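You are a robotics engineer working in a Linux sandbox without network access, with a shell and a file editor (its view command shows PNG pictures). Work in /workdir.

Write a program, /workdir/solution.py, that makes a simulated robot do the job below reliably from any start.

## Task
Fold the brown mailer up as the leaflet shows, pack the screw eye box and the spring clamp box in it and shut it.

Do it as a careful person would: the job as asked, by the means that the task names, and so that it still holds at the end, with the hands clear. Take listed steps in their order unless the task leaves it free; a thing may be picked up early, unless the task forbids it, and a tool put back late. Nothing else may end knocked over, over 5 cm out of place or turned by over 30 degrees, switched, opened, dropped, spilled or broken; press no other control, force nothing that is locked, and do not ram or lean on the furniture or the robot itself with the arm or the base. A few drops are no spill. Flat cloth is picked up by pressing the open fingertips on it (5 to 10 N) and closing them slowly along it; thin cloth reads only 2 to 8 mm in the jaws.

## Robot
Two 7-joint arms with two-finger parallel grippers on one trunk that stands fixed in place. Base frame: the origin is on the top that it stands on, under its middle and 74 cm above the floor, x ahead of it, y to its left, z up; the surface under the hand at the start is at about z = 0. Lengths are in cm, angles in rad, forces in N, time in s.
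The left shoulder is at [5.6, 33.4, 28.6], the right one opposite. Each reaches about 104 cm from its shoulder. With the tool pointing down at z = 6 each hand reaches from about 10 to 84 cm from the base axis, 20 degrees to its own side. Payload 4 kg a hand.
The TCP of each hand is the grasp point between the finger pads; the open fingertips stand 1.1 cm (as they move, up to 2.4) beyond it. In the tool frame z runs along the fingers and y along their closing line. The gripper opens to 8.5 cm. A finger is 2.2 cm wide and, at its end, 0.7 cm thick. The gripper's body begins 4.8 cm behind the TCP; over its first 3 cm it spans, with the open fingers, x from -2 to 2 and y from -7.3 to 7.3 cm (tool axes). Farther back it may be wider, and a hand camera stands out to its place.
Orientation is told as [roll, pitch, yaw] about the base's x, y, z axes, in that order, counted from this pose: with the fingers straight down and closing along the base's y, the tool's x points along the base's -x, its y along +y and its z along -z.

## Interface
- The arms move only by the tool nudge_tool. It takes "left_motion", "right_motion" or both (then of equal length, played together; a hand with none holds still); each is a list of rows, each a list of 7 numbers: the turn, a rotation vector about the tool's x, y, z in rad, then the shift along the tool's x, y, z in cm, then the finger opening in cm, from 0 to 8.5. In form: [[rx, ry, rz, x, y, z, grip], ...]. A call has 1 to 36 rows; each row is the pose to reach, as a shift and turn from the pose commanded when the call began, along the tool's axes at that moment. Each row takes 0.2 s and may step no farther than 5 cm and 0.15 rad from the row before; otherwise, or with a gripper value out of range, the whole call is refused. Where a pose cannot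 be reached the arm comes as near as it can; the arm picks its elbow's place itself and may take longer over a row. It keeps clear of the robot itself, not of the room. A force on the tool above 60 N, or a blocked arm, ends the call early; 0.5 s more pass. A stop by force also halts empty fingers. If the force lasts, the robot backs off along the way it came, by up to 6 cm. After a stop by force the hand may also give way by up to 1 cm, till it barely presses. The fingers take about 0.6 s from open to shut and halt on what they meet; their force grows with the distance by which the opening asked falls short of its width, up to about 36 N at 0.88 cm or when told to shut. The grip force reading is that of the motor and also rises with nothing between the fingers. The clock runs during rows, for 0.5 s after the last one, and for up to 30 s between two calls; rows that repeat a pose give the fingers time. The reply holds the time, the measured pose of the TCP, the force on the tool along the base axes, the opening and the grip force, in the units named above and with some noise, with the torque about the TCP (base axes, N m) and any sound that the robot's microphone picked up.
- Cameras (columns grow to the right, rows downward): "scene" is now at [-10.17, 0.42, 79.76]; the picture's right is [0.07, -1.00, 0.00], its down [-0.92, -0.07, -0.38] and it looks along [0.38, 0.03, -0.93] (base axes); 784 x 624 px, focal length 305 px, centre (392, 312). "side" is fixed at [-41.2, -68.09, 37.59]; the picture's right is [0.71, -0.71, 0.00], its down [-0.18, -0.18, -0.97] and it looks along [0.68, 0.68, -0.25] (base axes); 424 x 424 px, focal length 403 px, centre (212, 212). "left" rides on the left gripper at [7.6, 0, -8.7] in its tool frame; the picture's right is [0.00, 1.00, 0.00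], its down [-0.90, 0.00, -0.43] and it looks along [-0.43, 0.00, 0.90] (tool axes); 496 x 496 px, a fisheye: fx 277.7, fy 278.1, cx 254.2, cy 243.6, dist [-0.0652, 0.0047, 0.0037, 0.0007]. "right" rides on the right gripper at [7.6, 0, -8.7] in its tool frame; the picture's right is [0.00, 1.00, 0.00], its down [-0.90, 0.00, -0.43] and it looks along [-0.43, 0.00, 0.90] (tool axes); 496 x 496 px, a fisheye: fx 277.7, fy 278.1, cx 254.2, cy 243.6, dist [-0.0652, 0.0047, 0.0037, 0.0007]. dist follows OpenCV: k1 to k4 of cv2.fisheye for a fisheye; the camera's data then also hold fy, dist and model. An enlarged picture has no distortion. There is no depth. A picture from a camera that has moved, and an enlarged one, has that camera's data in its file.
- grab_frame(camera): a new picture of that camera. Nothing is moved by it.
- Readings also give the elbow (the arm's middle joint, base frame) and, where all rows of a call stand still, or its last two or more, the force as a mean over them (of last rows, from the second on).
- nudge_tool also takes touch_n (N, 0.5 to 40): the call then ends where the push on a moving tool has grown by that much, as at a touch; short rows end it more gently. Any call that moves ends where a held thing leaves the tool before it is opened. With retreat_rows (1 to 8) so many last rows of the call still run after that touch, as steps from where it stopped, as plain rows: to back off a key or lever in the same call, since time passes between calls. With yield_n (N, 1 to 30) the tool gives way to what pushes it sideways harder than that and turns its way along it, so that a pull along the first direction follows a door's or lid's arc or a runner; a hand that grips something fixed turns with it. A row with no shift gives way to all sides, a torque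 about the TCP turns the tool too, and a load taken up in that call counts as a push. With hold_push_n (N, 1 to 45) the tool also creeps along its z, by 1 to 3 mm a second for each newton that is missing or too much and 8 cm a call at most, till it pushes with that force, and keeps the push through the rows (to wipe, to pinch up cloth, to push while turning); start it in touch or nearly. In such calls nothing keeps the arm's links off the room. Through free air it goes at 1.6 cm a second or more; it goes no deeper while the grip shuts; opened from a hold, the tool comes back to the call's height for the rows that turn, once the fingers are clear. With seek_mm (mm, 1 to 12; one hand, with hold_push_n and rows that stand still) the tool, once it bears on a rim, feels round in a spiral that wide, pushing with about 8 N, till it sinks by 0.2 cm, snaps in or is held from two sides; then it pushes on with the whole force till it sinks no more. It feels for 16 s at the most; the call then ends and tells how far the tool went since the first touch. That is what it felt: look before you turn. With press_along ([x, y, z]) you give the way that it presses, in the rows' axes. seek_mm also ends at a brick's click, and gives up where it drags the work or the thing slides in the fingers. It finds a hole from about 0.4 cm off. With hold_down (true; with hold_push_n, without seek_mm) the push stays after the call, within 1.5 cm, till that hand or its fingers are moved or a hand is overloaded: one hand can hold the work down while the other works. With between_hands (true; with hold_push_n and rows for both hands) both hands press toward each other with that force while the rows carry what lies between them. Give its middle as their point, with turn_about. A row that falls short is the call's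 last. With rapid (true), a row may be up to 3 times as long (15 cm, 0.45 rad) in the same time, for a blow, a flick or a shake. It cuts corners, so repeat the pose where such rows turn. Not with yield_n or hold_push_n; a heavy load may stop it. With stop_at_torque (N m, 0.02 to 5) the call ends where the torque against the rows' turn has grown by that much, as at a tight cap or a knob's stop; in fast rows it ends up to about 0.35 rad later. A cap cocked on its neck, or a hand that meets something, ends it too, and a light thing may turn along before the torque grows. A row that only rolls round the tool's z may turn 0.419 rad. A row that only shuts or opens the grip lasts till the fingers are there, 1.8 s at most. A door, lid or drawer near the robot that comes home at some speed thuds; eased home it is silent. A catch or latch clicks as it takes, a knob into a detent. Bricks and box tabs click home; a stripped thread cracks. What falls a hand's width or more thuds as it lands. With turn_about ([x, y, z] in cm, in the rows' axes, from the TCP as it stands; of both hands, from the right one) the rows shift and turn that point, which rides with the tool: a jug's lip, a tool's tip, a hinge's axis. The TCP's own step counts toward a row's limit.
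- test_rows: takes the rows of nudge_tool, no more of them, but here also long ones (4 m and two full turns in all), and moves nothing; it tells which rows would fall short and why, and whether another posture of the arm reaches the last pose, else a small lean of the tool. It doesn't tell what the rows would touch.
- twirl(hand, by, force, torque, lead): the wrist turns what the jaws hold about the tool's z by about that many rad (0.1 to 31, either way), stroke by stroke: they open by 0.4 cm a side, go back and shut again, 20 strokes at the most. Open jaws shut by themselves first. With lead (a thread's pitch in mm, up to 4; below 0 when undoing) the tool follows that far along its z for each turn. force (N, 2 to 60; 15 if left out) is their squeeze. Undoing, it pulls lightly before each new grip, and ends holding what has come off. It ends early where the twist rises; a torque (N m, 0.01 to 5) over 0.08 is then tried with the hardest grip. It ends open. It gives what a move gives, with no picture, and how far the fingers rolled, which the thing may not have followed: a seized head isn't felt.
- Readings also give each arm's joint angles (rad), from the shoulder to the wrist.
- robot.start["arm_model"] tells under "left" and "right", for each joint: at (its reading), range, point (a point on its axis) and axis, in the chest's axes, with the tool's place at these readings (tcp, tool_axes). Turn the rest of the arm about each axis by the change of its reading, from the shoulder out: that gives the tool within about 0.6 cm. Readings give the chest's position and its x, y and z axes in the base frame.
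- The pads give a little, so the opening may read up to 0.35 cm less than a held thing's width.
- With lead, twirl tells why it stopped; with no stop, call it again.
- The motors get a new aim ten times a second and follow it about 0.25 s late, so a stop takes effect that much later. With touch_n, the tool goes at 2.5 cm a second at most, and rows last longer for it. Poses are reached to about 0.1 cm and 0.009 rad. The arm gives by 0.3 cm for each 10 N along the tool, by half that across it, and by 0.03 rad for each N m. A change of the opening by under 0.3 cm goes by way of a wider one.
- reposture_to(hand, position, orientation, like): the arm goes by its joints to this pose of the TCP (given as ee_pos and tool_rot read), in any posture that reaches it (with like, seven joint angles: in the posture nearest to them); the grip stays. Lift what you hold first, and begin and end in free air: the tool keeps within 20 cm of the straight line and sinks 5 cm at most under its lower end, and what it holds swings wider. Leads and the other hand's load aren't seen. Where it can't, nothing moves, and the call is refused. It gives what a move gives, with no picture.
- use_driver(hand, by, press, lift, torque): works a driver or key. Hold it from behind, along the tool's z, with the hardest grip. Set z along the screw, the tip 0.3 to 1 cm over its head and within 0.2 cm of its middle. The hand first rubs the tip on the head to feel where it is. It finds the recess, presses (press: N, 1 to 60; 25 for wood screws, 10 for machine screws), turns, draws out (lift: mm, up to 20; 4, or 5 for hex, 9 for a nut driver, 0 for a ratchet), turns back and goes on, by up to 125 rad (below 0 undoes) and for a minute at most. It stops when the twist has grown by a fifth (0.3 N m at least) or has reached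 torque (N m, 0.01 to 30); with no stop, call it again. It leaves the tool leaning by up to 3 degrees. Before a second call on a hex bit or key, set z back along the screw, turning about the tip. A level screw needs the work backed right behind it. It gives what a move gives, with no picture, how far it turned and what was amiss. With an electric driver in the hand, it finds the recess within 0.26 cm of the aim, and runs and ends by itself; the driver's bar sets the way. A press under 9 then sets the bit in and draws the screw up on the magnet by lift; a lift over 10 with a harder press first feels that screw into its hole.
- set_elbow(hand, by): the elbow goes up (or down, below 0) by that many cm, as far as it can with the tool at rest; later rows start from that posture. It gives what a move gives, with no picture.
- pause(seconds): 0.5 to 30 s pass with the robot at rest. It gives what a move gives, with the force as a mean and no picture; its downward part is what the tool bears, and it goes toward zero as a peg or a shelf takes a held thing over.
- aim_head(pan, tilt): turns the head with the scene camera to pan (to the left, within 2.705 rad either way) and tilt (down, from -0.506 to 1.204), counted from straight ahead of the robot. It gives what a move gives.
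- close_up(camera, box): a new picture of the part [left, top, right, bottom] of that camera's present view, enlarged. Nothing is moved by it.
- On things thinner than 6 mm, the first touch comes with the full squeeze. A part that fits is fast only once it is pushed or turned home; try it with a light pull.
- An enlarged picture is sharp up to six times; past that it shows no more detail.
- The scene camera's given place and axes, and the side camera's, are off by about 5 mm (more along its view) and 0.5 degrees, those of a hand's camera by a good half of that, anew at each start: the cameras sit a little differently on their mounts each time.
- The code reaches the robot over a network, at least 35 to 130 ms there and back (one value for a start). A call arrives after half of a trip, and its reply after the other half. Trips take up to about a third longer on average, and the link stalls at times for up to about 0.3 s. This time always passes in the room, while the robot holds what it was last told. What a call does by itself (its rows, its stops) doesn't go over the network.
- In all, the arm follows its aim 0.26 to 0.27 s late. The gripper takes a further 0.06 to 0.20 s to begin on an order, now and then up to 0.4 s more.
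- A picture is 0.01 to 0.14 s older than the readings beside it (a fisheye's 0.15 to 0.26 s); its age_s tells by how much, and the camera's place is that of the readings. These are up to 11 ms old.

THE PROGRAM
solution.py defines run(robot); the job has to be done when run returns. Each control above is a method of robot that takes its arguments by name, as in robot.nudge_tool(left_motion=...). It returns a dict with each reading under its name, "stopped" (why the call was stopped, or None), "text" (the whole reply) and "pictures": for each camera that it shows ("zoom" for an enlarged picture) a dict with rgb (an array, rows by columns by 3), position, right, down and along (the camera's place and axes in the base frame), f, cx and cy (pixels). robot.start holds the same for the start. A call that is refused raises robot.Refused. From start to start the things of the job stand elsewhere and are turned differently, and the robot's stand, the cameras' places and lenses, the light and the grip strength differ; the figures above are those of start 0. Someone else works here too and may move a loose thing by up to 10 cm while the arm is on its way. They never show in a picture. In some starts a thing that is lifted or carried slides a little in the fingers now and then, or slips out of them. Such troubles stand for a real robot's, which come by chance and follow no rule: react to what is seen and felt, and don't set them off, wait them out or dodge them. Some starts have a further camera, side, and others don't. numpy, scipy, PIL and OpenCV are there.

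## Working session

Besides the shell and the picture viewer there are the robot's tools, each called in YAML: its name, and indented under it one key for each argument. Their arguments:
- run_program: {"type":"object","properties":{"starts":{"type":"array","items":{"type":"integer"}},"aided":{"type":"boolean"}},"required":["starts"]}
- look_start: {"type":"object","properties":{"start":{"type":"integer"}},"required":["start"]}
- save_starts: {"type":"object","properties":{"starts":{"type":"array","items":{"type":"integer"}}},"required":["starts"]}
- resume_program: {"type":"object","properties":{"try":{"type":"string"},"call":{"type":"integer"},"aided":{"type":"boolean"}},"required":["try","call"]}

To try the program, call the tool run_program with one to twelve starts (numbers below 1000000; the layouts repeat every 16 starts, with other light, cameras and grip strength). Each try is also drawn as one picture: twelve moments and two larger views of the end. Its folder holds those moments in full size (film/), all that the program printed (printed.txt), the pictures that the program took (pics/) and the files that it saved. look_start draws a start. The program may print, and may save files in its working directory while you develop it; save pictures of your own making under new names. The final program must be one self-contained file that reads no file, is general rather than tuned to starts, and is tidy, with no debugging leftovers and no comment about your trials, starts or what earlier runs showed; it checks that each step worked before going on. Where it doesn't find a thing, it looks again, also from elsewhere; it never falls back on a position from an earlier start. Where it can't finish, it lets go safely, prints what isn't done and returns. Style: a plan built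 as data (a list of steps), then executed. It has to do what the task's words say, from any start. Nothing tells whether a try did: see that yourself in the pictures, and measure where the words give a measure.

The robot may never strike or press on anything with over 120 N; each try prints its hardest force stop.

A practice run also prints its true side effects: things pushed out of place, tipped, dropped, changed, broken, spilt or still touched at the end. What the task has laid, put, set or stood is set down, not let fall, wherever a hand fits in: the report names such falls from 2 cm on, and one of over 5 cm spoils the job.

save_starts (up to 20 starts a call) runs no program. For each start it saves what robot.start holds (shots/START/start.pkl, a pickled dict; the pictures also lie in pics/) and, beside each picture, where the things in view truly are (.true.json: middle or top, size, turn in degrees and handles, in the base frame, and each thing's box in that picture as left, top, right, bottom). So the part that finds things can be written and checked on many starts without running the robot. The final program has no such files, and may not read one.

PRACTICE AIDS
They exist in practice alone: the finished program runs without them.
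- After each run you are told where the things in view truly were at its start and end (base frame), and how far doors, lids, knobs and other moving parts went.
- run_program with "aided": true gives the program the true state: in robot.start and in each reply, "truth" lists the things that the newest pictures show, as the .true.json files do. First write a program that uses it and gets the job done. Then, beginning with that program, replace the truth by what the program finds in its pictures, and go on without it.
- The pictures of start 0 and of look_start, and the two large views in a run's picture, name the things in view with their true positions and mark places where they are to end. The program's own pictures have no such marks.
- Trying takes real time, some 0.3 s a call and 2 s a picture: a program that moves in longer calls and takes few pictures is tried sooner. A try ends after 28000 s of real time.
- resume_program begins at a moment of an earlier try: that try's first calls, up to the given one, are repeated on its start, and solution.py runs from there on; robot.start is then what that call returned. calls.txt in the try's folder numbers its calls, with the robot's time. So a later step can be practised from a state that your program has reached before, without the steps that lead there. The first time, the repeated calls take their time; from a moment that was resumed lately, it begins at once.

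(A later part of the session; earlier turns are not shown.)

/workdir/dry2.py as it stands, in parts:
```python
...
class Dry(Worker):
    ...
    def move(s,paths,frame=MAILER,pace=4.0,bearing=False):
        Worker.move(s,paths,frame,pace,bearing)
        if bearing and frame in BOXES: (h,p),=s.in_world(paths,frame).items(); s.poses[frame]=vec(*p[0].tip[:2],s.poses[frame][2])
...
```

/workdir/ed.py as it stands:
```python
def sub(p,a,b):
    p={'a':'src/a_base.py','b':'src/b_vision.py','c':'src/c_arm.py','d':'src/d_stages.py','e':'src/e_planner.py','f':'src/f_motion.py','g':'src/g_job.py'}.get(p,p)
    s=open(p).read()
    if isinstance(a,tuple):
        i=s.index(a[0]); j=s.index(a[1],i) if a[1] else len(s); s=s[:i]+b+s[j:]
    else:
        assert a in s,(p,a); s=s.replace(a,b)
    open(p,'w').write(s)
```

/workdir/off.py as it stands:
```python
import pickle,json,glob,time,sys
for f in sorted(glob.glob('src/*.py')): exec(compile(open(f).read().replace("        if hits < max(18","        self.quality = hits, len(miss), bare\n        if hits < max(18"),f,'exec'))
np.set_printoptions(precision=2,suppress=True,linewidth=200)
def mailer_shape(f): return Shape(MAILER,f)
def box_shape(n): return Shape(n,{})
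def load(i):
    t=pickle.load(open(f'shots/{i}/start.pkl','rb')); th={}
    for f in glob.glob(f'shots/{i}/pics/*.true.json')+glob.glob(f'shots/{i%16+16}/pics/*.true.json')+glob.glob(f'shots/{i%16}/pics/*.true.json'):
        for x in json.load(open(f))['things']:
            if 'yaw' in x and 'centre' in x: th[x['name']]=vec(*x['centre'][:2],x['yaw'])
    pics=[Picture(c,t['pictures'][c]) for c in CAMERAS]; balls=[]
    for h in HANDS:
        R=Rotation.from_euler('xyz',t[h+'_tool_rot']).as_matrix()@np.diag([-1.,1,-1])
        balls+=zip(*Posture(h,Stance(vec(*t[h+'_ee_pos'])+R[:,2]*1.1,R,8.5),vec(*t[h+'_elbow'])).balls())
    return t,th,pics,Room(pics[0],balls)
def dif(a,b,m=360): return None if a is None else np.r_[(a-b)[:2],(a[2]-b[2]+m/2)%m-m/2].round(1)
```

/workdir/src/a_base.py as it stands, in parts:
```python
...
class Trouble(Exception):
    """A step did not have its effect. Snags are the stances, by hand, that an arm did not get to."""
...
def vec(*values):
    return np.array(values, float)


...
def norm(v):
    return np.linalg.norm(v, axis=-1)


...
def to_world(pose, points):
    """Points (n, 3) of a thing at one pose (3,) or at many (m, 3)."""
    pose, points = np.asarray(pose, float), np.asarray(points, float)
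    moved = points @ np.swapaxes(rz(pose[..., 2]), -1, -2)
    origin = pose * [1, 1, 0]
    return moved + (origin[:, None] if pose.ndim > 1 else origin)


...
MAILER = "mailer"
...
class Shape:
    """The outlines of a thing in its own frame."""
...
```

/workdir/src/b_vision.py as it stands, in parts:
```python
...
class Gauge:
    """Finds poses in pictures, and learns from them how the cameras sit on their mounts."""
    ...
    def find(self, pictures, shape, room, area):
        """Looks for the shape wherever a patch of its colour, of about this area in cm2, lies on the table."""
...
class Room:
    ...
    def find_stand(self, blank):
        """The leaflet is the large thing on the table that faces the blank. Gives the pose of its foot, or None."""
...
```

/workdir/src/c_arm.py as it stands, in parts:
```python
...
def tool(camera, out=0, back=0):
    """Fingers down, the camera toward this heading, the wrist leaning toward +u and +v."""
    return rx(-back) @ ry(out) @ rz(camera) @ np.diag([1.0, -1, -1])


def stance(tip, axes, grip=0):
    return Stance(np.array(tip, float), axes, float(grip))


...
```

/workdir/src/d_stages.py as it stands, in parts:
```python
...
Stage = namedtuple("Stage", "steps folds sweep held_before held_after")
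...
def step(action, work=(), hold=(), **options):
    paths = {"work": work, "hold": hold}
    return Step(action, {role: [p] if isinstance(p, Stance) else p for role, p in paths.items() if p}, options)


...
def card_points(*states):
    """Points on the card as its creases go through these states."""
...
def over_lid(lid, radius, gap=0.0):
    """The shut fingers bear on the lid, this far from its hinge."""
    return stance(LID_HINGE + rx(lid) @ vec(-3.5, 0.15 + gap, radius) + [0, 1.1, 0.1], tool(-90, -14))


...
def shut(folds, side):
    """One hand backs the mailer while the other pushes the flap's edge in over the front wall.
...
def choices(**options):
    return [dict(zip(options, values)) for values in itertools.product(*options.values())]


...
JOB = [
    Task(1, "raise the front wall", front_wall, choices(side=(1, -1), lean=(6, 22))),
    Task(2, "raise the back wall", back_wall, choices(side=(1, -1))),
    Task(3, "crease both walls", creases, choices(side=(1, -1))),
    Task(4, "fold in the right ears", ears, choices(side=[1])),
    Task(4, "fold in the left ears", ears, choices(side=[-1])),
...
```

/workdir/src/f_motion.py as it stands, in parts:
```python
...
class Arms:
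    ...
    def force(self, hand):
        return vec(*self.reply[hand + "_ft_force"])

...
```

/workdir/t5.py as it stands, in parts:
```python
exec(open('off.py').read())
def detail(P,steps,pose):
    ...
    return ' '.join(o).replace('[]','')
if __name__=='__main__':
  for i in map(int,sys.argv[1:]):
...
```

resume_program:
  try: "086_start500020"
  call: 607
  aided: true

```text
start 500020: the program ran to its end; ended at 1011 s after 3 calls; force stops 0; side effects: parcel lid is still touched; picture: runs/093_start500020/film.png
truly, at the start (base frame, cm): brown mailer middle [10.4, 14.2, 0.2], turned -93.0 degrees; screw eye box middle [21.9, 37.4, 1.0], turned -122.0 degrees; brown mailer inside top [10.8, 14.2, 0.3], turned -93.0 degrees; spring clamp box middle [24.9, -23.0, 0.9], turned -160.0 degrees; leaflet middle [45.1, -1.4, 13.3], turned -100.0 degrees; brown mailer tuck flap middle [34.1, 12.9, 0.2], turned to -0.0 degrees (shut 90.0, open 0.0); brown mailer right lid wing middle [26.0, 3.1, 0.2], turned to 0.0 degrees (shut 90.0, open 0.0); brown mailer lid middle [26.5, 13.3, 0.2], turned to -0.0 degrees (shut 90.0, open 0.0); brown mailer right back ear middle [17.8, 2.4, 0.2], turned to 0.0 degrees (shut 90.0, open 0.0); brown mailer back wall middle [18.5, 13.7, 0.2], turned to -0.0 degrees (shut 90.0, open 0.0); brown mailer left lid wing middle [27.2, 23.5, 0.2], turned to 0.0 degrees (shut 90.0, open 0.0); brown mailer right outer wall middle [9.7, 2.1, 0.2], turned to -0.0 degrees (shut 90.0, open 0.0); brown mailer right wall top middle [9.5, -1.0, 0.2], turned to 0.0 degrees (shut 90.0, open 0.0); brown mailer left back ear middle [19.0, 25.1, 0.2], turned to 0.0 degrees (shut 90.0, open 0.0); brown mailer right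 inner wall middle [9.4, -4.0, 0.2], turned to 0.0 degrees (shut 90.0, open 0.0)
truly, at the end (base frame, cm): brown mailer middle [16.7, 2.8, 0.2], turned 108.0 degrees; brown mailer inside top [16.3, 2.7, 0.3], turned 108.0 degrees; brown mailer lid middle [16.6, 2.8, 6.2], turned to 83.1 degrees (shut 90.0, open 0.0); brown mailer right wall top middle [13.9, 11.4, 5.7], turned to 84.3 degrees (shut 90.0, open 0.0); brown mailer right lid wing middle [14.3, 10.7, 4.2], turned to 88.6 degrees (shut 90.0, open 0.0); brown mailer right inner wall middle [14.0, 11.0, 3.0], turned to 94.9 degrees (shut 90.0, open 0.0); brown mailer tuck flap middle [21.6, 4.4, 4.3], turned to 93.3 degrees (shut 90.0, open 0.0); brown mailer right outer wall middle [13.8, 11.7, 2.9], turned to 89.5 degrees (shut 90.0, open 0.0); brown mailer right front ear middle [17.1, 12.4, 3.0], turned to 89.9 degrees (shut 90.0, open 0.0); brown mailer back wall middle [11.6, 1.1, 2.9], turned to 90.9 degrees (shut 90.0, open 0.0); brown mailer front wall middle [22.1, 4.6, 2.9], turned to 82.9 degrees (shut 90.0, open 0.0); brown mailer left lid wing middle [19.4, -5.0, 4.2], turned to 88.6 degrees (shut 90.0, open 0.0); brown mailer left wall top middle [19.5, -5.8, 5.7], turned to 80.8 degrees (shut 90.0, open 0.0); brown mailer left front ear middle [22.7, -4.7, 3.0], turned to 89.8 degrees (shut 90.0, open 0.0); brown mailer left inner wall middle [19.4, -5.4, 3.1], turned to 98.4 degrees (shut 90.0, open 0.0); brown mailer left outer wall middle [19.6, -6.1, 2.9], turned to 89.6 degrees (shut 90.0, open 0.0)
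truly, parts that move: brown mailer tuck flap turns from 90 (shut) to 0 (open) degrees: -0 at the start, -0 to 112.3 on the way, 93.3 at the end; brown mailer right lid wing turns from 90 (shut) to 0 (open) degrees: 0 at the start, 0 to 88.6 on the way, 88.6 at the end; brown mailer lid turns from 90 (shut) to 0 (open) degrees: -0 at the start, -0 to 86.7 on the way, 83.1 at the end; brown mailer right back ear turns from 90 (shut) to 0 (open) degrees: 0 at the start, 0 to 0 on the way, 0 at the end; brown mailer back wall turns from 90 (shut) to 0 (open) degrees: -0 at the start, -0 to 91.4 on the way, 90.9 at the end; brown mailer left lid wing turns from 90 (shut) to 0 (open) degrees: 0 at the start, 0 to 88.7 on the way, 88.6 at the end; brown mailer right outer wall turns from 90 (shut) to 0 (open) degrees: -0 at the start, -0 to 89.5 on the way, 89.5 at the end; brown mailer right wall top turns from 90 (shut) to 0 (open) degrees: 0 at the start, 0 to 84.3 on the way, 84.3 at the end
['left hand out of reach, approached as far as the arm can: row 1 (row 1: joint 4, 7 at its end (1 is at the shoulder); short by 0.5 cm and 0.0 rad)', "left joints allow a turn about the tool's z of: [6.283, -0.349]"]
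[ 16.7   2.8 108. ] BW=91 FW=83 LFE=90 LIW=98 LLW=89 LOW=90 LWT=81 L=83 RFE=90 RIW=95 RLW=89 ROW=90 RWT=84 TF=93
left [ 3.31 -0.08  6.47] [-0. -1.  3.] 0.0 [  34.   24.  -49.  145.   78.   21. -176.]
[[0.11, -0.97, -0.23], [-0.99, -0.1, -0.03], [0.0, 0.23, -0.97]]
right [-1.7  -8.7  11.03] [-0. -1.  0.] 0.01 [ 30.  29. -29. 112.  -1.  38. -30.]
[[0.1, -0.97, 0.24], [-0.99, -0.08, 0.09], [-0.07, -0.25, -0.97]]
```

```bash
cd /workdir && sed -n '/^class Gauge/,/^class Room/p' src/b_vision.py; grep -h -B4 "meet_flap" runs/07[23]*/log.txt runs/081*/log.txt | grep -E "see_folded|seen/true" | cut -c1-90 | tail -40
```

```text
class Gauge:
    """Finds poses in pictures, and learns from them how the cameras sit on their mounts."""

    def __init__(self):
        self.errors = np.zeros((3, 6))
        self.spread = np.diag(np.square([0.5, 0.5, 1, 0.5, 0.5, 0.5] + [0.3, 0.3, 0.5, 0.3, 0.3, 0.3] * 2))

    def error(self, picture):
        return self.errors[CAMERAS.index(picture.camera)]

    def search(self, pictures, shape, around, reach, swing):
        """The pose near this one at which the shape covers most of its colour and least of the table."""
        def score(some):
            world = to_world(some, points)
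            return sum(sample(gain, p.project(world, self.error(p))).sum(1) for p, gain in zip(pictures, gains))

        gains = [p.gain(shape.name) for p in pictures]
        step, turn_step = reach / 7, max(swing / 24, 5)
        for _ in range(3):
            points = (shape.edge + (0.2 + step / 2) * shape.inward)[::max(1, len(shape.edge) // 130)]
            shifts = np.arange(-reach, reach + 1e-6, step)
            poses = around + pose_grid(shifts, shifts, np.arange(-swing, swing + 1e-6, turn_step))
            around = poses[in_batches(score, poses).argmax()]
            reach, swing, step, turn_step = 2 * step, 2 * turn_step, step / 2.5, turn_step / 2.5
        return around

    def edges(self, picture, error, shape, pose, reach):
        """Outline points that meet the table in the picture: index, outward normal and pixel found."""
        def project(points):
            return picture.project(to_world(pose, points), error)

        pixels = project(shape.edge)
        normal = unit(project(shape.edge + 0.1 * shape.tangent) - pixels)[:, ::-1] * [1, -1]
        normal *= np.sign(dot(normal, pixels - project(shape.edge + 0.1 * shape.inward)))[:, None]
        scale = picture.scale(to_world(pose, shape.edge))[:, None]
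        drawn = picture.silhouette(shape.outlines, pose, error, zoom=3)
        keep = (pixels > 4).all(1) & (pixels < np.subtract(picture.light.shape[::-1], 5)).all(1)
        for gap in (0.6, 0.3 * scale, 0.6 * scale, scale):
            keep &= sample(drawn, (pixels + normal * gap) * 3) == 0
        pixels, normal, scale = pixels[keep], normal[keep], scale[keep]
        blur = np.maximum(2.5, 0.25 * scale)
        count = int(4 * reach * np.median(scale / blur)) + 5 if keep.any() else 5
        rays = pixels[:, None] + (np.arange(-count, count + 1) * blur / 4)[..., None] * normal[:, None]
        tint = np.stack([sample(picture.tint[..., i], rays, 1) for i in (0, 1)], -1)
        ground = picture.masks["table"] | (picture.masks[MAILER] & (shape.name in BOXES))
        meets = sample(picture.masks[shape.name], rays)[:, :-8] * sample(ground, rays)[:, 8:]
        change = meets * norm(tint[:, 2:-6] - tint[:, 6:-2])
        weight = change ** 2 * (abs(np.arange(change.shape[1]) - change.argmax(1)[:, None]) <= 3)
        found = weight.sum(1) > 0
        seen = (weight[..., None] * rays[:, 4:-4]).sum(1)[found] / weight.sum(1)[found, None]
        return np.flatnonzero(keep)[found], (normal / scale)[found], seen

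    def fit(self, pictures, shape, guess):
        """Fits the outline. Gives the pose and the bent shape, or None where the pictures do not bear them out."""
        creases = CREASES if shape.name == MAILER and shape.folds else []
        angles = [shape.folds.get(crease, 0) for crease in creases]
        prior = np.r_[self.errors.ravel(), guess, angles]
        trust = np.diag(np.r_[np.zeros(18), 1, 1, 0.1, np.where(np.isin(angles, (0, 90)), 0.3, 0.015)])
        trust[:18, :18] = np.linalg.inv(self.spread + np.eye(18) * 0.2 ** 2 * (shape.name in BOXES))
        slots = [slice(6 * CAMERAS.index(p.camera), 6 * CAMERAS.index(p.camera) + 6) for p in pictures]
        state = prior.copy()
        for reach in (2.2, 1.6, 1.0, 0.6, 0.5)[not creases:]:
            found = [self.edges(p, state[slot], shape, state[18:21], reach) for p, slot in zip(pictures, slots)]
            nudged = [shape.bent({crease: angle + 1}).edge for crease, angle in zip(creases, angles)]
            swings = np.reshape(nudged, (-1, *shape.edge.shape)) - shape.edge

            def misses(x):
                points = to_world(x[18:21], shape.edge + np.tensordot(x[21:] - angles, swings, 1))
                return np.concatenate([dot(p.project(points[index], x[slot]) - seen, normal)
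                                       for p, slot, (index, normal, seen) in zip(pictures, slots, found)])

            slopes = (np.array([misses(state + 0.01 * e) for e in np.eye(len(state))]) - misses(state)).T / 0.01
            for _ in range(4):
                miss = misses(state)
                weighted = slopes.T * 25 / (1 + (miss / (0.25 * reach)) ** 2) ** 2
                total = trust + weighted @ slopes
                state = state - np.linalg.solve(total, trust @ (state - prior) + weighted @ miss)
            angles = state[21:]
            shape = shape.bent(dict(zip(creases, angles)))
        pose, bare = state[18:21], 0
        for picture, slot in zip(pictures, slots):
            inset = max(0.5, 3 / picture.scale(pose * [1, 1, 0]))
            inside = picture.project(to_world(pose, shape.edge + inset * shape.inward), state[slot])
            core = cv2.erode(picture.silhouette(shape.outlines, pose, state[slot]), np.ones((5, 5)))
            bare = max(bare, sample(core * picture.masks["table"], inside).mean())
        pixel_sizes = np.concatenate([norm(normal) for _, normal, _ in found])
        hits = (abs(miss) < np.maximum(0.15, 0.8 * pixel_sizes)).sum()
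        if hits < max(18, (0.5 + 3.5 * bare) * len(miss)):
            return None
        if shape.name == MAILER:
            self.errors = state[:18].reshape(3, 6)
            self.spread = np.linalg.inv(total)[:18, :18] + np.eye(18) * 0.01 ** 2
        return pose, shape

    def swing(self, pictures, shape, pose, creases):
        """Turns these creases, one by one, to where the shape covers clearly more card and less table."""
        def area(bent):
            return sum(gain[p.silhouette(bent.outlines[::2], pose, self.error(p)) > 0].sum()
                       for p, gain in zip(pictures, gains))

        gains = [p.gain(MAILER) / p.scale(pose * [1, 1, 0]) ** 2 for p in pictures]
        for crease in creases:
            options = [(shape.bent({crease: shape.folds.get(crease, 0) + by}), by) for by in range(-96, 97, 12)]
            shape = max(options, key=lambda option: area(option[0]) - 0.1 * abs(option[1]) - 4 * bool(option[1]))[0]
        return shape

    def find(self, pictures, shape, room, area):
        """Looks for the shape wherever a patch of its colour, of about this area in cm2, lies on the table."""
        patches = []
        for picture in pictures:
            mask = cv2.morphologyEx(picture.masks[shape.name].astype(np.uint8), cv2.MORPH_CLOSE, np.ones((5, 5)))
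            _, _, stats, middles = cv2.connectedComponentsWithStats(mask)
            for size, middle in zip(stats[1:, cv2.CC_STAT_AREA], middles[1:]):
                place = picture.on_plane(middle, 0.5)
                share = size / picture.scale(place) ** 2 / area
                if 0.1 < share < 4 and room.inset(place) > -2:
                    patches.append((size, *place[:2]))
        for _, x, y in sorted(patches, reverse=True)[:4]:
            guess = self.search(pictures, shape, vec(x, y, 0), 0.55 * area ** 0.5, 180)
            found = self.fit(pictures, shape, guess)
            if found:
                return found
        return None


def to_segment(points, a, b):
    t = np.clip((points - a) @ (b - a) / dot(b - a, b - a), 0, 1)
    return norm(points - a - t[..., None] * (b - a))


# The robot's own fixed parts, as capsules: two arm bases and the camera pole with its foot.
MOUNTS = [(vec(6, y, z0), vec(6, y, z1), r) for y in (33, -33) for z0, z1, r in ((0, 20, 5.2), (26, 29, 8))] + [
    (vec(0, 0, 0), vec(0, 0, 5), 5.6), (vec(-8, 0, 9), vec(4.5, 0, 9), 3.8), (vec(0, 0, 10), vec(-17, 0, 78), 2),
    (vec(-14, -5, 80), vec(-14, 5, 80), 9)]


class Room:
   seen/true RWT 90/81
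   seen/true RWT 90/81 LWT 90/80
   seen/true LWT 90/80
   seen/true LWT 90/81
   seen/true LWT 90/81
   seen/true TF 5/15
```

```bash
cd /workdir && python3 - <<'EOF'
from ed import sub
sub('d', ('def shut(folds, side):', 'def choices('), '''def shut(folds, side):
    """One hand backs the mailer while the other pushes the flap's edge in over the front wall.
    That hand then bears on the wall, and the flap slides down its fingers as the lid is pressed.
    After a setback the lid is first only pressed: it then stays shut, or else ajar as the wings hold it."""
    def guide(v, z, back=-4):
        """The shut fingers, with their rear face at v."""
        return stance((2.8, v - 1.1, z + 0.2), tool(-90, 14, back))

    def backstop(gap, z=3.8):
        return stance((-0.5, 6.6 + gap, z), tool(-90, -14, 3), 8.5)

    tuck_in = [
        step("reach", work=guide(-11.7, 13.9, 10), hold=backstop(1.5, 9)),
        step("look"),
        step("move", hold=[backstop(1.5), backstop(0)], pace=1.5),
        step("expect", folds={**folds, "lid": 40, "flap": 50}),
        step("meet_flap", work=[guide(-11.7, 9.3, 10), guide(-9, 9, 10), guide(-7.7, 8, 7), guide(-6.9, 6.6, 3),
                                guide(-5.9, 6.9, 0), guide(-4.4, 6.8)],
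             edge=(0, -8.7, 10.9), shares=(1, 1, 0.6, 0, 0, 0)),
        step("press", work=guide(-4.4, 5.55), push=(0, 0, -18), yielding=False),
        step("move", hold=[backstop(1.5), backstop(1.5, 9), over_lid(42, 6.6, 2), over_lid(42, 6.6)], pace=2.5),
        step("move", hold=[over_lid(lid, 6.6) for lid in (55, 66, 77)], pace=0.6),
        step("move", work=[guide(-4.5, 6.3), guide(-6.5, 7), guide(-7, 11)], pace=1.5),
    ]
    bring_down = [
        step("reach", hold=over_lid(42, 6.6, 4)),
        step("look"),
        step("move", hold=[over_lid(lid, 6.6) for lid in (42, 55, 66, 77)], pace=0.6),
        step("expect", folds={**folds, "lid": 64}),
    ]
    after = {**folds, "lid": 90, "flap": 90}
    steps = [
        *(tuck_in if folds["lid"] > 50 else bring_down),
        step("move", hold=over_lid(88, 6.6), pace=0.5),
        step("press", hold=over_lid(90, 6.6), push=(0, 0, -12)),
        step("wait", seconds=1.5),
        step("feel_down", hold=over_lid(90, 6.6, 0.1), what="lid"),
        step("move", hold=over_lid(90, 6.6, 5), pace=1.5),
        step("see_folded", folds=after, crease="lid", least=82),
    ]
    return Stage(steps, after, card_points(folds), False, False)


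''')
sub('g', '''        self.move(paths, pace=0.6)
''', '''        self.move(paths, pace=0.6)
        if any(norm(self.arms.force(hand)[:2]) > 7.5 for hand in paths):
            raise Trouble("the flap has caught on the front wall")
''')
EOF
cat > mkstate.py <<'EOF'
exec(open('off.py').read())
exec(open('t5.py').read().split("exec(open('off.py').read())")[1].split("if __name__")[0])
import pickle
i=int(sys.argv[1]); pose=vec(*map(float,sys.argv[2:5])); lid,fl=map(float,sys.argv[5:7])
t,th,pics,room=load(i); g=Gauge(); print(g.find(pics,Shape(MAILER,{}),room,900)[0])
folds={}
for task in JOB[:-1]: folds=task.stage(folds,**task.choices[0]).folds
folds={**folds,"lid":lid,"flap":fl}
pickle.dump(dict(tasks=[JOB[-1].name],folds=folds,poses={None:np.zeros(3),MAILER:pose},errors=g.errors,spread=g.spread,holds={},room=(room.sides,room.walls,room.find_stand([to_world(th['brown mailer'],o) for o in mailer_shape({}).outlines]))),open('/tmp/st.pkl','wb'))
EOF
./mk final; python3 mkstate.py 500020 20.5 4.4 88.4 66 12; grep -n "find_stand" src/*.py; ./mk 10 6 /tmp/st.pkl
```

```text
02:50:21
[ 10.92  14.15 -93.19]
src/b_vision.py:259:    def find_stand(self, blank):
src/b_vision.py:285:        self.stand = self.find_stand(blank)
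02:50:23
```

resume_program:
  try: "086_start500020"
  call: 512
  aided: true

```text
start 500020: the program ran to its end; ended at 905 s after 33 calls; force stops 0; side effects: none; picture: runs/094_start500020/film.png
truly, at the start (base frame, cm): brown mailer middle [10.4, 14.2, 0.2], turned -93.0 degrees; screw eye box middle [21.9, 37.4, 1.0], turned -122.0 degrees; brown mailer inside top [10.8, 14.2, 0.3], turned -93.0 degrees; spring clamp box middle [24.9, -23.0, 0.9], turned -160.0 degrees; leaflet middle [45.1, -1.4, 13.3], turned -100.0 degrees; brown mailer tuck flap middle [34.1, 12.9, 0.2], turned to -0.0 degrees (shut 90.0, open 0.0); brown mailer right lid wing middle [26.0, 3.1, 0.2], turned to 0.0 degrees (shut 90.0, open 0.0); brown mailer lid middle [26.5, 13.3, 0.2], turned to -0.0 degrees (shut 90.0, open 0.0); brown mailer right back ear middle [17.8, 2.4, 0.2], turned to 0.0 degrees (shut 90.0, open 0.0); brown mailer back wall middle [18.5, 13.7, 0.2], turned to -0.0 degrees (shut 90.0, open 0.0); brown mailer left lid wing middle [27.2, 23.5, 0.2], turned to 0.0 degrees (shut 90.0, open 0.0); brown mailer right outer wall middle [9.7, 2.1, 0.2], turned to -0.0 degrees (shut 90.0, open 0.0); brown mailer right wall top middle [9.5, -1.0, 0.2], turned to 0.0 degrees (shut 90.0, open 0.0); brown mailer left back ear middle [19.0, 25.1, 0.2], turned to 0.0 degrees (shut 90.0, open 0.0); brown mailer right inner wall middle [9.4, -4.0, 0.2], turned to 0.0 degrees (shut 90.0, open 0.0)
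truly, at the end (base frame, cm): brown mailer middle [20.1, 4.2, 0.2], turned 93.0 degrees; screw eye box middle [19.8, 0.8, 1.3], turned -180.0 degrees; brown mailer inside top [19.7, 4.2, 0.3], turned 93.0 degrees; spring clamp box middle [19.5, 7.3, 1.2], turned 2.0 degrees; brown mailer left wall top middle [20.6, -4.8, 5.7], turned to 80.8 degrees (shut 90.0, open 0.0); brown mailer left lid wing middle [20.5, -4.0, 3.4], turned to 88.8 degrees (shut 90.0, open 0.0); brown mailer left inner wall middle [20.6, -4.4, 3.1], turned to 98.4 degrees (shut 90.0, open 0.0); brown mailer left outer wall middle [20.6, -5.1, 2.9], turned to 89.6 degrees (shut 90.0, open 0.0); brown mailer left back ear middle [17.6, -5.0, 2.7], turned to 89.5 degrees (shut 90.0, open 0.0); brown mailer left front ear middle [23.7, -4.6, 2.8], turned to 89.5 degrees (shut 90.0, open 0.0); brown mailer lid middle [20.1, 4.2, 5.4], turned to 91.1 degrees (shut 90.0, open 0.0); brown mailer back wall middle [14.8, 3.9, 2.9], turned to 91.4 degrees (shut 90.0, open 0.0); brown mailer front wall middle [25.6, 4.5, 2.9], turned to 88.1 degrees (shut 90.0, open 0.0); brown mailer tuck flap middle [25.3, 4.5, 2.8], turned to 88.4 degrees (shut 90.0, open 0.0); brown mailer right wall top middle [19.7, 13.2, 5.7], turned to 84.3 degrees (shut 90.0, open 0.0); brown mailer right lid wing middle [19.7, 12.4, 3.4], turned to 88.8 degrees (shut 90.0, open 0.0)
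truly, parts that move: brown mailer tuck flap turns from 90 (shut) to 0 (open) degrees: -0 at the start, -4.6 to 109.6 on the way, 88.4 at the end; brown mailer right lid wing turns from 90 (shut) to 0 (open) degrees: 0 at the start, 0 to 90.5 on the way, 88.8 at the end; brown mailer lid turns from 90 (shut) to 0 (open) degrees: -0 at the start, -4.2 to 91.1 on the way, 91.1 at the end; brown mailer right back ear turns from 90 (shut) to 0 (open) degrees: 0 at the start, -70.1 to 157.5 on the way, 89.5 at the end; brown mailer back wall turns from 90 (shut) to 0 (open) degrees: -0 at the start, -0 to 160 on the way, 91.4 at the end; brown mailer left lid wing turns from 90 (shut) to 0 (open) degrees: 0 at the start, -0.2 to 89.4 on the way, 88.8 at the end; brown mailer right outer wall turns from 90 (shut) to 0 (open) degrees: -0 at the start, -0.1 to 90.4 on the way, 89.5 at the end; brown mailer right wall top turns from 90 (shut) to 0 (open) degrees: 0 at the start, -0.2 to 89.2 on the way, 84.3 at the end
The mailer is packed and shut.
```

```bash
cd /workdir && cut -c1-170 $(ls -d runs/* | tail -1)/log.txt
```

```text
   seen/true LWT 90/81
#9 t871 reach  L[  2.8 -12.6  13.8] F[1 0 0] g0.0 R[-0.8  8.4  8.6] F[0 0 0] g8.5  BW=91 FW=90 LBE=90 LFE=90 LIW=98 LLW=88 LOW=90 LWT=81 L=62 RBE=90 RFE=90 RIW=95 RLW=88 
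   seen/true LWT 90/81
#12 t871 look  err[0.  0.1 0. ]  167/191,0.00
#13 t873 move  R[-0.5  6.6  3.8] F[0 0 0] g8.5   
#14 t879 move  L[ 2.8 -5.7  6.8] F[ 1 -5  0] g0.0  L=43 TF=99 
#14 t879 meet_flap  L[ 2.8 -5.7  6.8] F[ 1 -5  0] g0.0   
#16 t882 press  L[ 2.9 -5.7  5.6] F[ 3  0 18] g0.0  TF=102 
#17 t884 move  R[-3.5  2.2 10.6] F[0 0 1] g0.0   
#18 t886 move  R[-3.5  0.2  7.6] F[-3  2  5] g0.0  L=72 TF=109 
#19 t888 move  L[ 2.3 -8.7 11. ] F[-1  0  0] g0.0 err[ 0.1 -0.3 -5. ] TF=100 
#20 t889 move  R[-3.4 -0.4  6.3] F[2 0 2] g0.0 err[ 0.1 -0.3 -5. ] L=85 TF=94 
#24 t894 press  R[-3.4 -0.4  5.6] F[ 1  1 10] g0.0 err[ 0.1 -0.3 -5. ] L=91 TF=88 
#25 t896 wait  err[ 0.1 -0.3 -5. ]  
#25 t896 feel_down  R[-3.4 -0.4  5.6] F[ 2  1 10] g0.0 err[ 0.1 -0.3 -5. ]  
#26 t898 move  R[-3.4 -0.2 10.9] F[ 1 -1 -1] g0.0 err[ 0.1 -0.3 -5. ]  
   seen/true LWT 90/81
#29 t898 see_folded    326/344,0.00
#29 t898 finish tuck in the flap and shut the lid   
END 33 905.0 4 BW=91 FW=88 LBE=90 LFE=90 LIW=98 LLW=89 LOW=90 LWT=81 L=91 RBE=90 RFE=90 RIW=95 RLW=89 ROW=90 RWT=84 TF=88
```

```bash
cd /workdir && python3 - <<'EOF'
from ed import sub
sub('d', '''guide(-6.9, 6.6, 3),
                                guide(-5.9, 6.9, 0), guide(-4.4, 6.8)],''', '''guide(-6.9, 6.5, 3),
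                                guide(-5.9, 6.75, 0), guide(-4.4, 6.5)],''')
EOF
./mk final; python3 mkstate.py 500020 20.5 4.4 88.4 40 50; ./mk 10 6 /tmp/st.pkl
```

```text
03:04:56
[ 10.92  14.15 -93.19]
03:04:58
```

resume_program:
  try: "086_start500020"
  call: 514
  aided: true

```text
start 500020: the program ran to its end; ended at 943 s after 58 calls; force stops 0; side effects: none; picture: runs/095_start500020/film.png
truly, at the start (base frame, cm): brown mailer middle [10.4, 14.2, 0.2], turned -93.0 degrees; screw eye box middle [21.9, 37.4, 1.0], turned -122.0 degrees; brown mailer inside top [10.8, 14.2, 0.3], turned -93.0 degrees; spring clamp box middle [24.9, -23.0, 0.9], turned -160.0 degrees; leaflet middle [45.1, -1.4, 13.3], turned -100.0 degrees; brown mailer tuck flap middle [34.1, 12.9, 0.2], turned to -0.0 degrees (shut 90.0, open 0.0); brown mailer right lid wing middle [26.0, 3.1, 0.2], turned to 0.0 degrees (shut 90.0, open 0.0); brown mailer lid middle [26.5, 13.3, 0.2], turned to -0.0 degrees (shut 90.0, open 0.0); brown mailer right back ear middle [17.8, 2.4, 0.2], turned to 0.0 degrees (shut 90.0, open 0.0); brown mailer back wall middle [18.5, 13.7, 0.2], turned to -0.0 degrees (shut 90.0, open 0.0); brown mailer left lid wing middle [27.2, 23.5, 0.2], turned to 0.0 degrees (shut 90.0, open 0.0); brown mailer right outer wall middle [9.7, 2.1, 0.2], turned to -0.0 degrees (shut 90.0, open 0.0); brown mailer right wall top middle [9.5, -1.0, 0.2], turned to 0.0 degrees (shut 90.0, open 0.0); brown mailer left back ear middle [19.0, 25.1, 0.2], turned to 0.0 degrees (shut 90.0, open 0.0); brown mailer right inner wall middle [9.4, -4.0, 0.2], turned to 0.0 degrees (shut 90.0, open 0.0)
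truly, at the end (base frame, cm): brown mailer left wall top middle [21.5, -4.1, 5.7], turned to 80.9 degrees (shut 90.0, open 0.0); brown mailer left lid wing middle [21.3, -3.4, 3.4], turned to 88.8 degrees (shut 90.0, open 0.0); brown mailer left inner wall middle [21.5, -3.8, 3.1], turned to 98.3 degrees (shut 90.0, open 0.0); brown mailer left outer wall middle [21.6, -4.5, 2.9], turned to 89.6 degrees (shut 90.0, open 0.0); brown mailer lid middle [20.0, 4.7, 5.4], turned to 91.3 degrees (shut 90.0, open 0.0); brown mailer right wall top middle [18.5, 13.6, 5.7], turned to 84.3 degrees (shut 90.0, open 0.0); brown mailer back wall middle [14.7, 3.8, 2.9], turned to 91.3 degrees (shut 90.0, open 0.0); brown mailer front wall middle [25.4, 5.7, 2.9], turned to 89.1 degrees (shut 90.0, open 0.0); brown mailer tuck flap middle [25.1, 5.6, 2.8], turned to 88.2 degrees (shut 90.0, open 0.0); brown mailer right outer wall middle [18.4, 14.0, 2.9], turned to 89.5 degrees (shut 90.0, open 0.0); brown mailer right inner wall middle [18.5, 13.3, 3.0], turned to 94.9 degrees (shut 90.0, open 0.0); leaflet middle [45.1, -1.4, 13.3], turned -100.0 degrees
truly, parts that move: brown mailer tuck flap turns from 90 (shut) to 0 (open) degrees: -0 at the start, -0 to 110.1 on the way, 88.2 at the end; brown mailer right lid wing turns from 90 (shut) to 0 (open) degrees: 0 at the start, 0 to 88.8 on the way, 88.8 at the end; brown mailer lid turns from 90 (shut) to 0 (open) degrees: -0 at the start, -0 to 91.3 on the way, 91.3 at the end; brown mailer right back ear turns from 90 (shut) to 0 (open) degrees: 0 at the start, 0 to 0 on the way, 0 at the end; brown mailer back wall turns from 90 (shut) to 0 (open) degrees: -0 at the start, -0 to 91.4 on the way, 91.3 at the end; brown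 mailer left lid wing turns from 90 (shut) to 0 (open) degrees: 0 at the start, 0 to 88.9 on the way, 88.8 at the end; brown mailer right outer wall turns from 90 (shut) to 0 (open) degrees: -0 at the start, -0 to 89.5 on the way, 89.5 at the end; brown mailer right wall top turns from 90 (shut) to 0 (open) degrees: 0 at the start, 0 to 84.3 on the way, 84.3 at the end
A setback: the lid crease did not take.
The mailer is packed and shut.
```

```bash
cd /workdir && cut -c1-150 $(ls -d runs/* | tail -1)/log.txt | grep -v "seen/true LWT 90/81$"
```

```text
#10 t881 reach  L[-3.   5.2 13.3] F[0 0 0] g0.0  BW=91 FW=91 LIW=98 LLW=85 LOW=90 LWT=81 L=32 RIW=95 RLW=85 ROW=90 RWT=84 TF=40 
#13 t881 look  err[0.  0.1 0.1]  400/419,0.00
#14 t885 move  L[-3.6  0.2  7.6] F[0 0 2] g0.0  LLW=88 L=73 
#15 t886 move  L[-3.6  0.1  6.3] F[ 1 -1  4] g0.0  L=84 
#17 t888 press  L[-3.6  0.1  6. ] F[ 0  0 10] g0.0  L=87 
#18 t891 wait   TF=37 
#18 t891 feel_down  L[-3.6  0.1  6. ] F[-1  0 11] g0.0   
#19 t892 move  L[-3.5  0.1 11. ] F[0 0 0] g0.0  L=67 
   seen/true LWT 90/81 TF 90/36
TROUBLE 22 tuck in the flap and shut the lid see_folded the lid crease did not take
#22 t892 see_folded    286/298,0.00
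   ! 23 left hand out of reach, approached as far as the arm can: row 1
#32 t906 reach  L[  3.3 -12.9  13.9] F[0 0 0] g0.0 R[-0.3  8.4  9. ] F[0 0 0] g8.5   
#35 t906 look  err[ 0.  -0.1  0.2] RLW=88 186/195,0.00
#36 t908 move  R[-0.3  6.7  3.8] F[ 1 -1  0] g8.5   
#37 t914 move  L[ 2.9 -5.4  6.8] F[ 0 -3  1] g0.0  L=44 TF=101 
#37 t914 meet_flap  L[ 2.9 -5.4  6.8] F[ 0 -3  1] g0.0   
#39 t917 press  L[ 3.  -5.4  5.6] F[ 3 -2 16] g0.0   
#40 t919 move  R[-3.2  2.2 11. ] F[0 0 0] g0.0   
#41 t922 move  R[-3.2  0.1  7.9] F[ 0 -1  6] g0.0  L=70 TF=110 
#42 t923 move  L[ 3.  -8.  11.3] F[0 0 0] g0.0  TF=103 
#43 t924 move  R[-3.2 -0.   6.6] F[-1  0  5] g0.0  L=82 TF=96 
#49 t932 press  R[-3.2 -0.1  5.6] F[ 0 -1 12] g0.0  L=91 TF=88 
#50 t934 wait    
#50 t934 feel_down  R[-3.2 -0.1  5.6] F[ 0 -1 12] g0.0   
#51 t935 move  R[-3.4  0.  11.1] F[0 0 1] g0.0   
#54 t935 see_folded  err[0.1 0.5 3.7]  308/323,0.00
#54 t935 finish tuck in the flap and shut the lid err[0.1 0.5 3.7]  
END 58 942.8 6 BW=91 FW=89 LIW=98 LLW=89 LOW=90 LWT=81 L=91 RIW=95 RLW=89 ROW=90 RWT=84 TF=88
```

```bash
cd /workdir && ./mk final; python3 mkstate.py 500020 17 3 114 40 50; ./mk 10 6 /tmp/st.pkl
```

```text
03:07:35
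[ 10.92  14.15 -93.19]
03:07:36
```

resume_program:
  try: "086_start500020"
  call: 607
  aided: true

```text
start 500020: the program ran to its end; ended at 1051 s after 32 calls; force stops 0; side effects: none; picture: runs/096_start500020/film.png
truly, at the start (base frame, cm): brown mailer middle [10.4, 14.2, 0.2], turned -93.0 degrees; screw eye box middle [21.9, 37.4, 1.0], turned -122.0 degrees; brown mailer inside top [10.8, 14.2, 0.3], turned -93.0 degrees; spring clamp box middle [24.9, -23.0, 0.9], turned -160.0 degrees; leaflet middle [45.1, -1.4, 13.3], turned -100.0 degrees; brown mailer tuck flap middle [34.1, 12.9, 0.2], turned to -0.0 degrees (shut 90.0, open 0.0); brown mailer right lid wing middle [26.0, 3.1, 0.2], turned to 0.0 degrees (shut 90.0, open 0.0); brown mailer lid middle [26.5, 13.3, 0.2], turned to -0.0 degrees (shut 90.0, open 0.0); brown mailer right back ear middle [17.8, 2.4, 0.2], turned to 0.0 degrees (shut 90.0, open 0.0); brown mailer back wall middle [18.5, 13.7, 0.2], turned to -0.0 degrees (shut 90.0, open 0.0); brown mailer left lid wing middle [27.2, 23.5, 0.2], turned to 0.0 degrees (shut 90.0, open 0.0); brown mailer right outer wall middle [9.7, 2.1, 0.2], turned to -0.0 degrees (shut 90.0, open 0.0); brown mailer right wall top middle [9.5, -1.0, 0.2], turned to 0.0 degrees (shut 90.0, open 0.0); brown mailer left back ear middle [19.0, 25.1, 0.2], turned to 0.0 degrees (shut 90.0, open 0.0); brown mailer right inner wall middle [9.4, -4.0, 0.2], turned to 0.0 degrees (shut 90.0, open 0.0)
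truly, at the end (base frame, cm): brown mailer middle [16.7, 2.8, 0.2], turned 108.0 degrees; leaflet middle [45.1, -1.4, 13.3], turned -100.0 degrees; brown mailer right wall top middle [13.9, 11.4, 5.7], turned to 84.2 degrees (shut 90.0, open 0.0); brown mailer lid middle [16.6, 2.8, 5.4], turned to 91.6 degrees (shut 90.0, open 0.0); brown mailer back wall middle [11.6, 1.1, 2.9], turned to 90.9 degrees (shut 90.0, open 0.0); brown mailer right inner wall middle [14.0, 11.0, 3.0], turned to 95.0 degrees (shut 90.0, open 0.0); brown mailer right outer wall middle [13.8, 11.7, 2.9], turned to 89.5 degrees (shut 90.0, open 0.0); brown mailer left wall top middle [19.5, -5.8, 5.7], turned to 80.8 degrees (shut 90.0, open 0.0); brown mailer right front ear middle [17.1, 12.4, 3.0], turned to 89.9 degrees (shut 90.0, open 0.0); brown mailer left front ear middle [22.7, -4.7, 3.0], turned to 89.8 degrees (shut 90.0, open 0.0); brown mailer tuck flap middle [21.6, 4.4, 2.8], turned to 87.7 degrees (shut 90.0, open 0.0); brown mailer left lid wing middle [19.2, -5.0, 3.4], turned to 88.8 degrees (shut 90.0, open 0.0); brown mailer left outer wall middle [19.6, -6.1, 2.9], turned to 89.6 degrees (shut 90.0, open 0.0); brown mailer left inner wall middle [19.4, -5.4, 3.1], turned to 98.4 degrees (shut 90.0, open 0.0); brown mailer front wall middle [22.1, 4.6, 2.9], turned to 83.0 degrees (shut 90.0, open 0.0)
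truly, parts that move: brown mailer tuck flap turns from 90 (shut) to 0 (open) degrees: -0 at the start, -0 to 93.3 on the way, 87.7 at the end; brown mailer right lid wing turns from 90 (shut) to 0 (open) degrees: 0 at the start, 0 to 88.6 on the way, 88.6 at the end; brown mailer lid turns from 90 (shut) to 0 (open) degrees: -0 at the start, -0 to 91.6 on the way, 91.6 at the end; brown mailer right back ear turns from 90 (shut) to 0 (open) degrees: 0 at the start, 0 to 0 on the way, 0 at the end; brown mailer back wall turns from 90 (shut) to 0 (open) degrees: -0 at the start, -0 to 90.9 on the way, 90.9 at the end; brown mailer left lid wing turns from 90 (shut) to 0 (open) degrees: 0 at the start, 0 to 88.9 on the way, 88.8 at the end; brown mailer right outer wall turns from 90 (shut) to 0 (open) degrees: -0 at the start, -0 to 89.5 on the way, 89.5 at the end; brown mailer right wall top turns from 90 (shut) to 0 (open) degrees: 0 at the start, 0 to 84.3 on the way, 84.2 at the end
The mailer is packed and shut.
```

```bash
cd /workdir && cut -c1-150 $(ls -d runs/* | tail -1)/log.txt | grep -v "seen/true LWT 90/81$"
```

```text
   ! 1 left hand out of reach, approached as far as the arm can: row 1
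   ! 3 right hand out of reach, approached as far as the arm can: row 1
   ! 5 left hand out of reach, approached as far as the arm can: row 1
   seen/true L 49/83 LWT 90/81 TF 50/93
   ! 11 left hand out of reach, approached as far as the arm can: row 1
#15 t1032 reach  L[-3.3  5.3 13.4] F[ 0  0 -1] g0.0  BW=91 FW=83 LFE=90 LIW=98 LLW=89 LOW=90 LWT=81 L=83 RFE=90 RIW=95 RLW=89 ROW=90 RWT=84 TF=93 
   seen/true L 44/83 LWT 90/81
#18 t1032 look  err[0.  0.1 0.1]  270/311,0.06
#19 t1036 move  L[-3.4  0.2  7.3] F[-1  0  0] g0.0   
#20 t1037 move  L[-3.4 -0.   6.3] F[3 1 3] g0.0   
#24 t1042 press  L[-3.5 -0.   5.6] F[-1  1 12] g0.0  L=92 TF=88 
#25 t1044 wait    
#25 t1044 feel_down  L[-3.5 -0.   5.6] F[-1  1 12] g0.0   
#26 t1046 move  L[-3.4 -0.1 11. ] F[1 0 1] g0.0   
#29 t1046 see_folded    329/349,0.00
#29 t1046 finish tuck in the flap and shut the lid   
END 32 1050.8 4 BW=91 FW=83 LFE=90 LIW=98 LLW=89 LOW=90 LWT=81 L=92 RFE=90 RIW=95 RLW=89 ROW=90 RWT=84 TF=88
```

```bash
cd /workdir; ./mk 10 6; cat sm
```

```text
03:09:20
#!/bin/bash
# ./sm RUN : troubles, stops and end state of every start of a run
for d in runs/$1_start*; do echo "== $d"; grep -a "TROUBLE\|MOVED\|END\|unseen\|Error\|REFUSED\|stopped" $d/log.txt | grep -v "left the tool\|as much as was asked" | cut -c1-${2:-170}; done
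```

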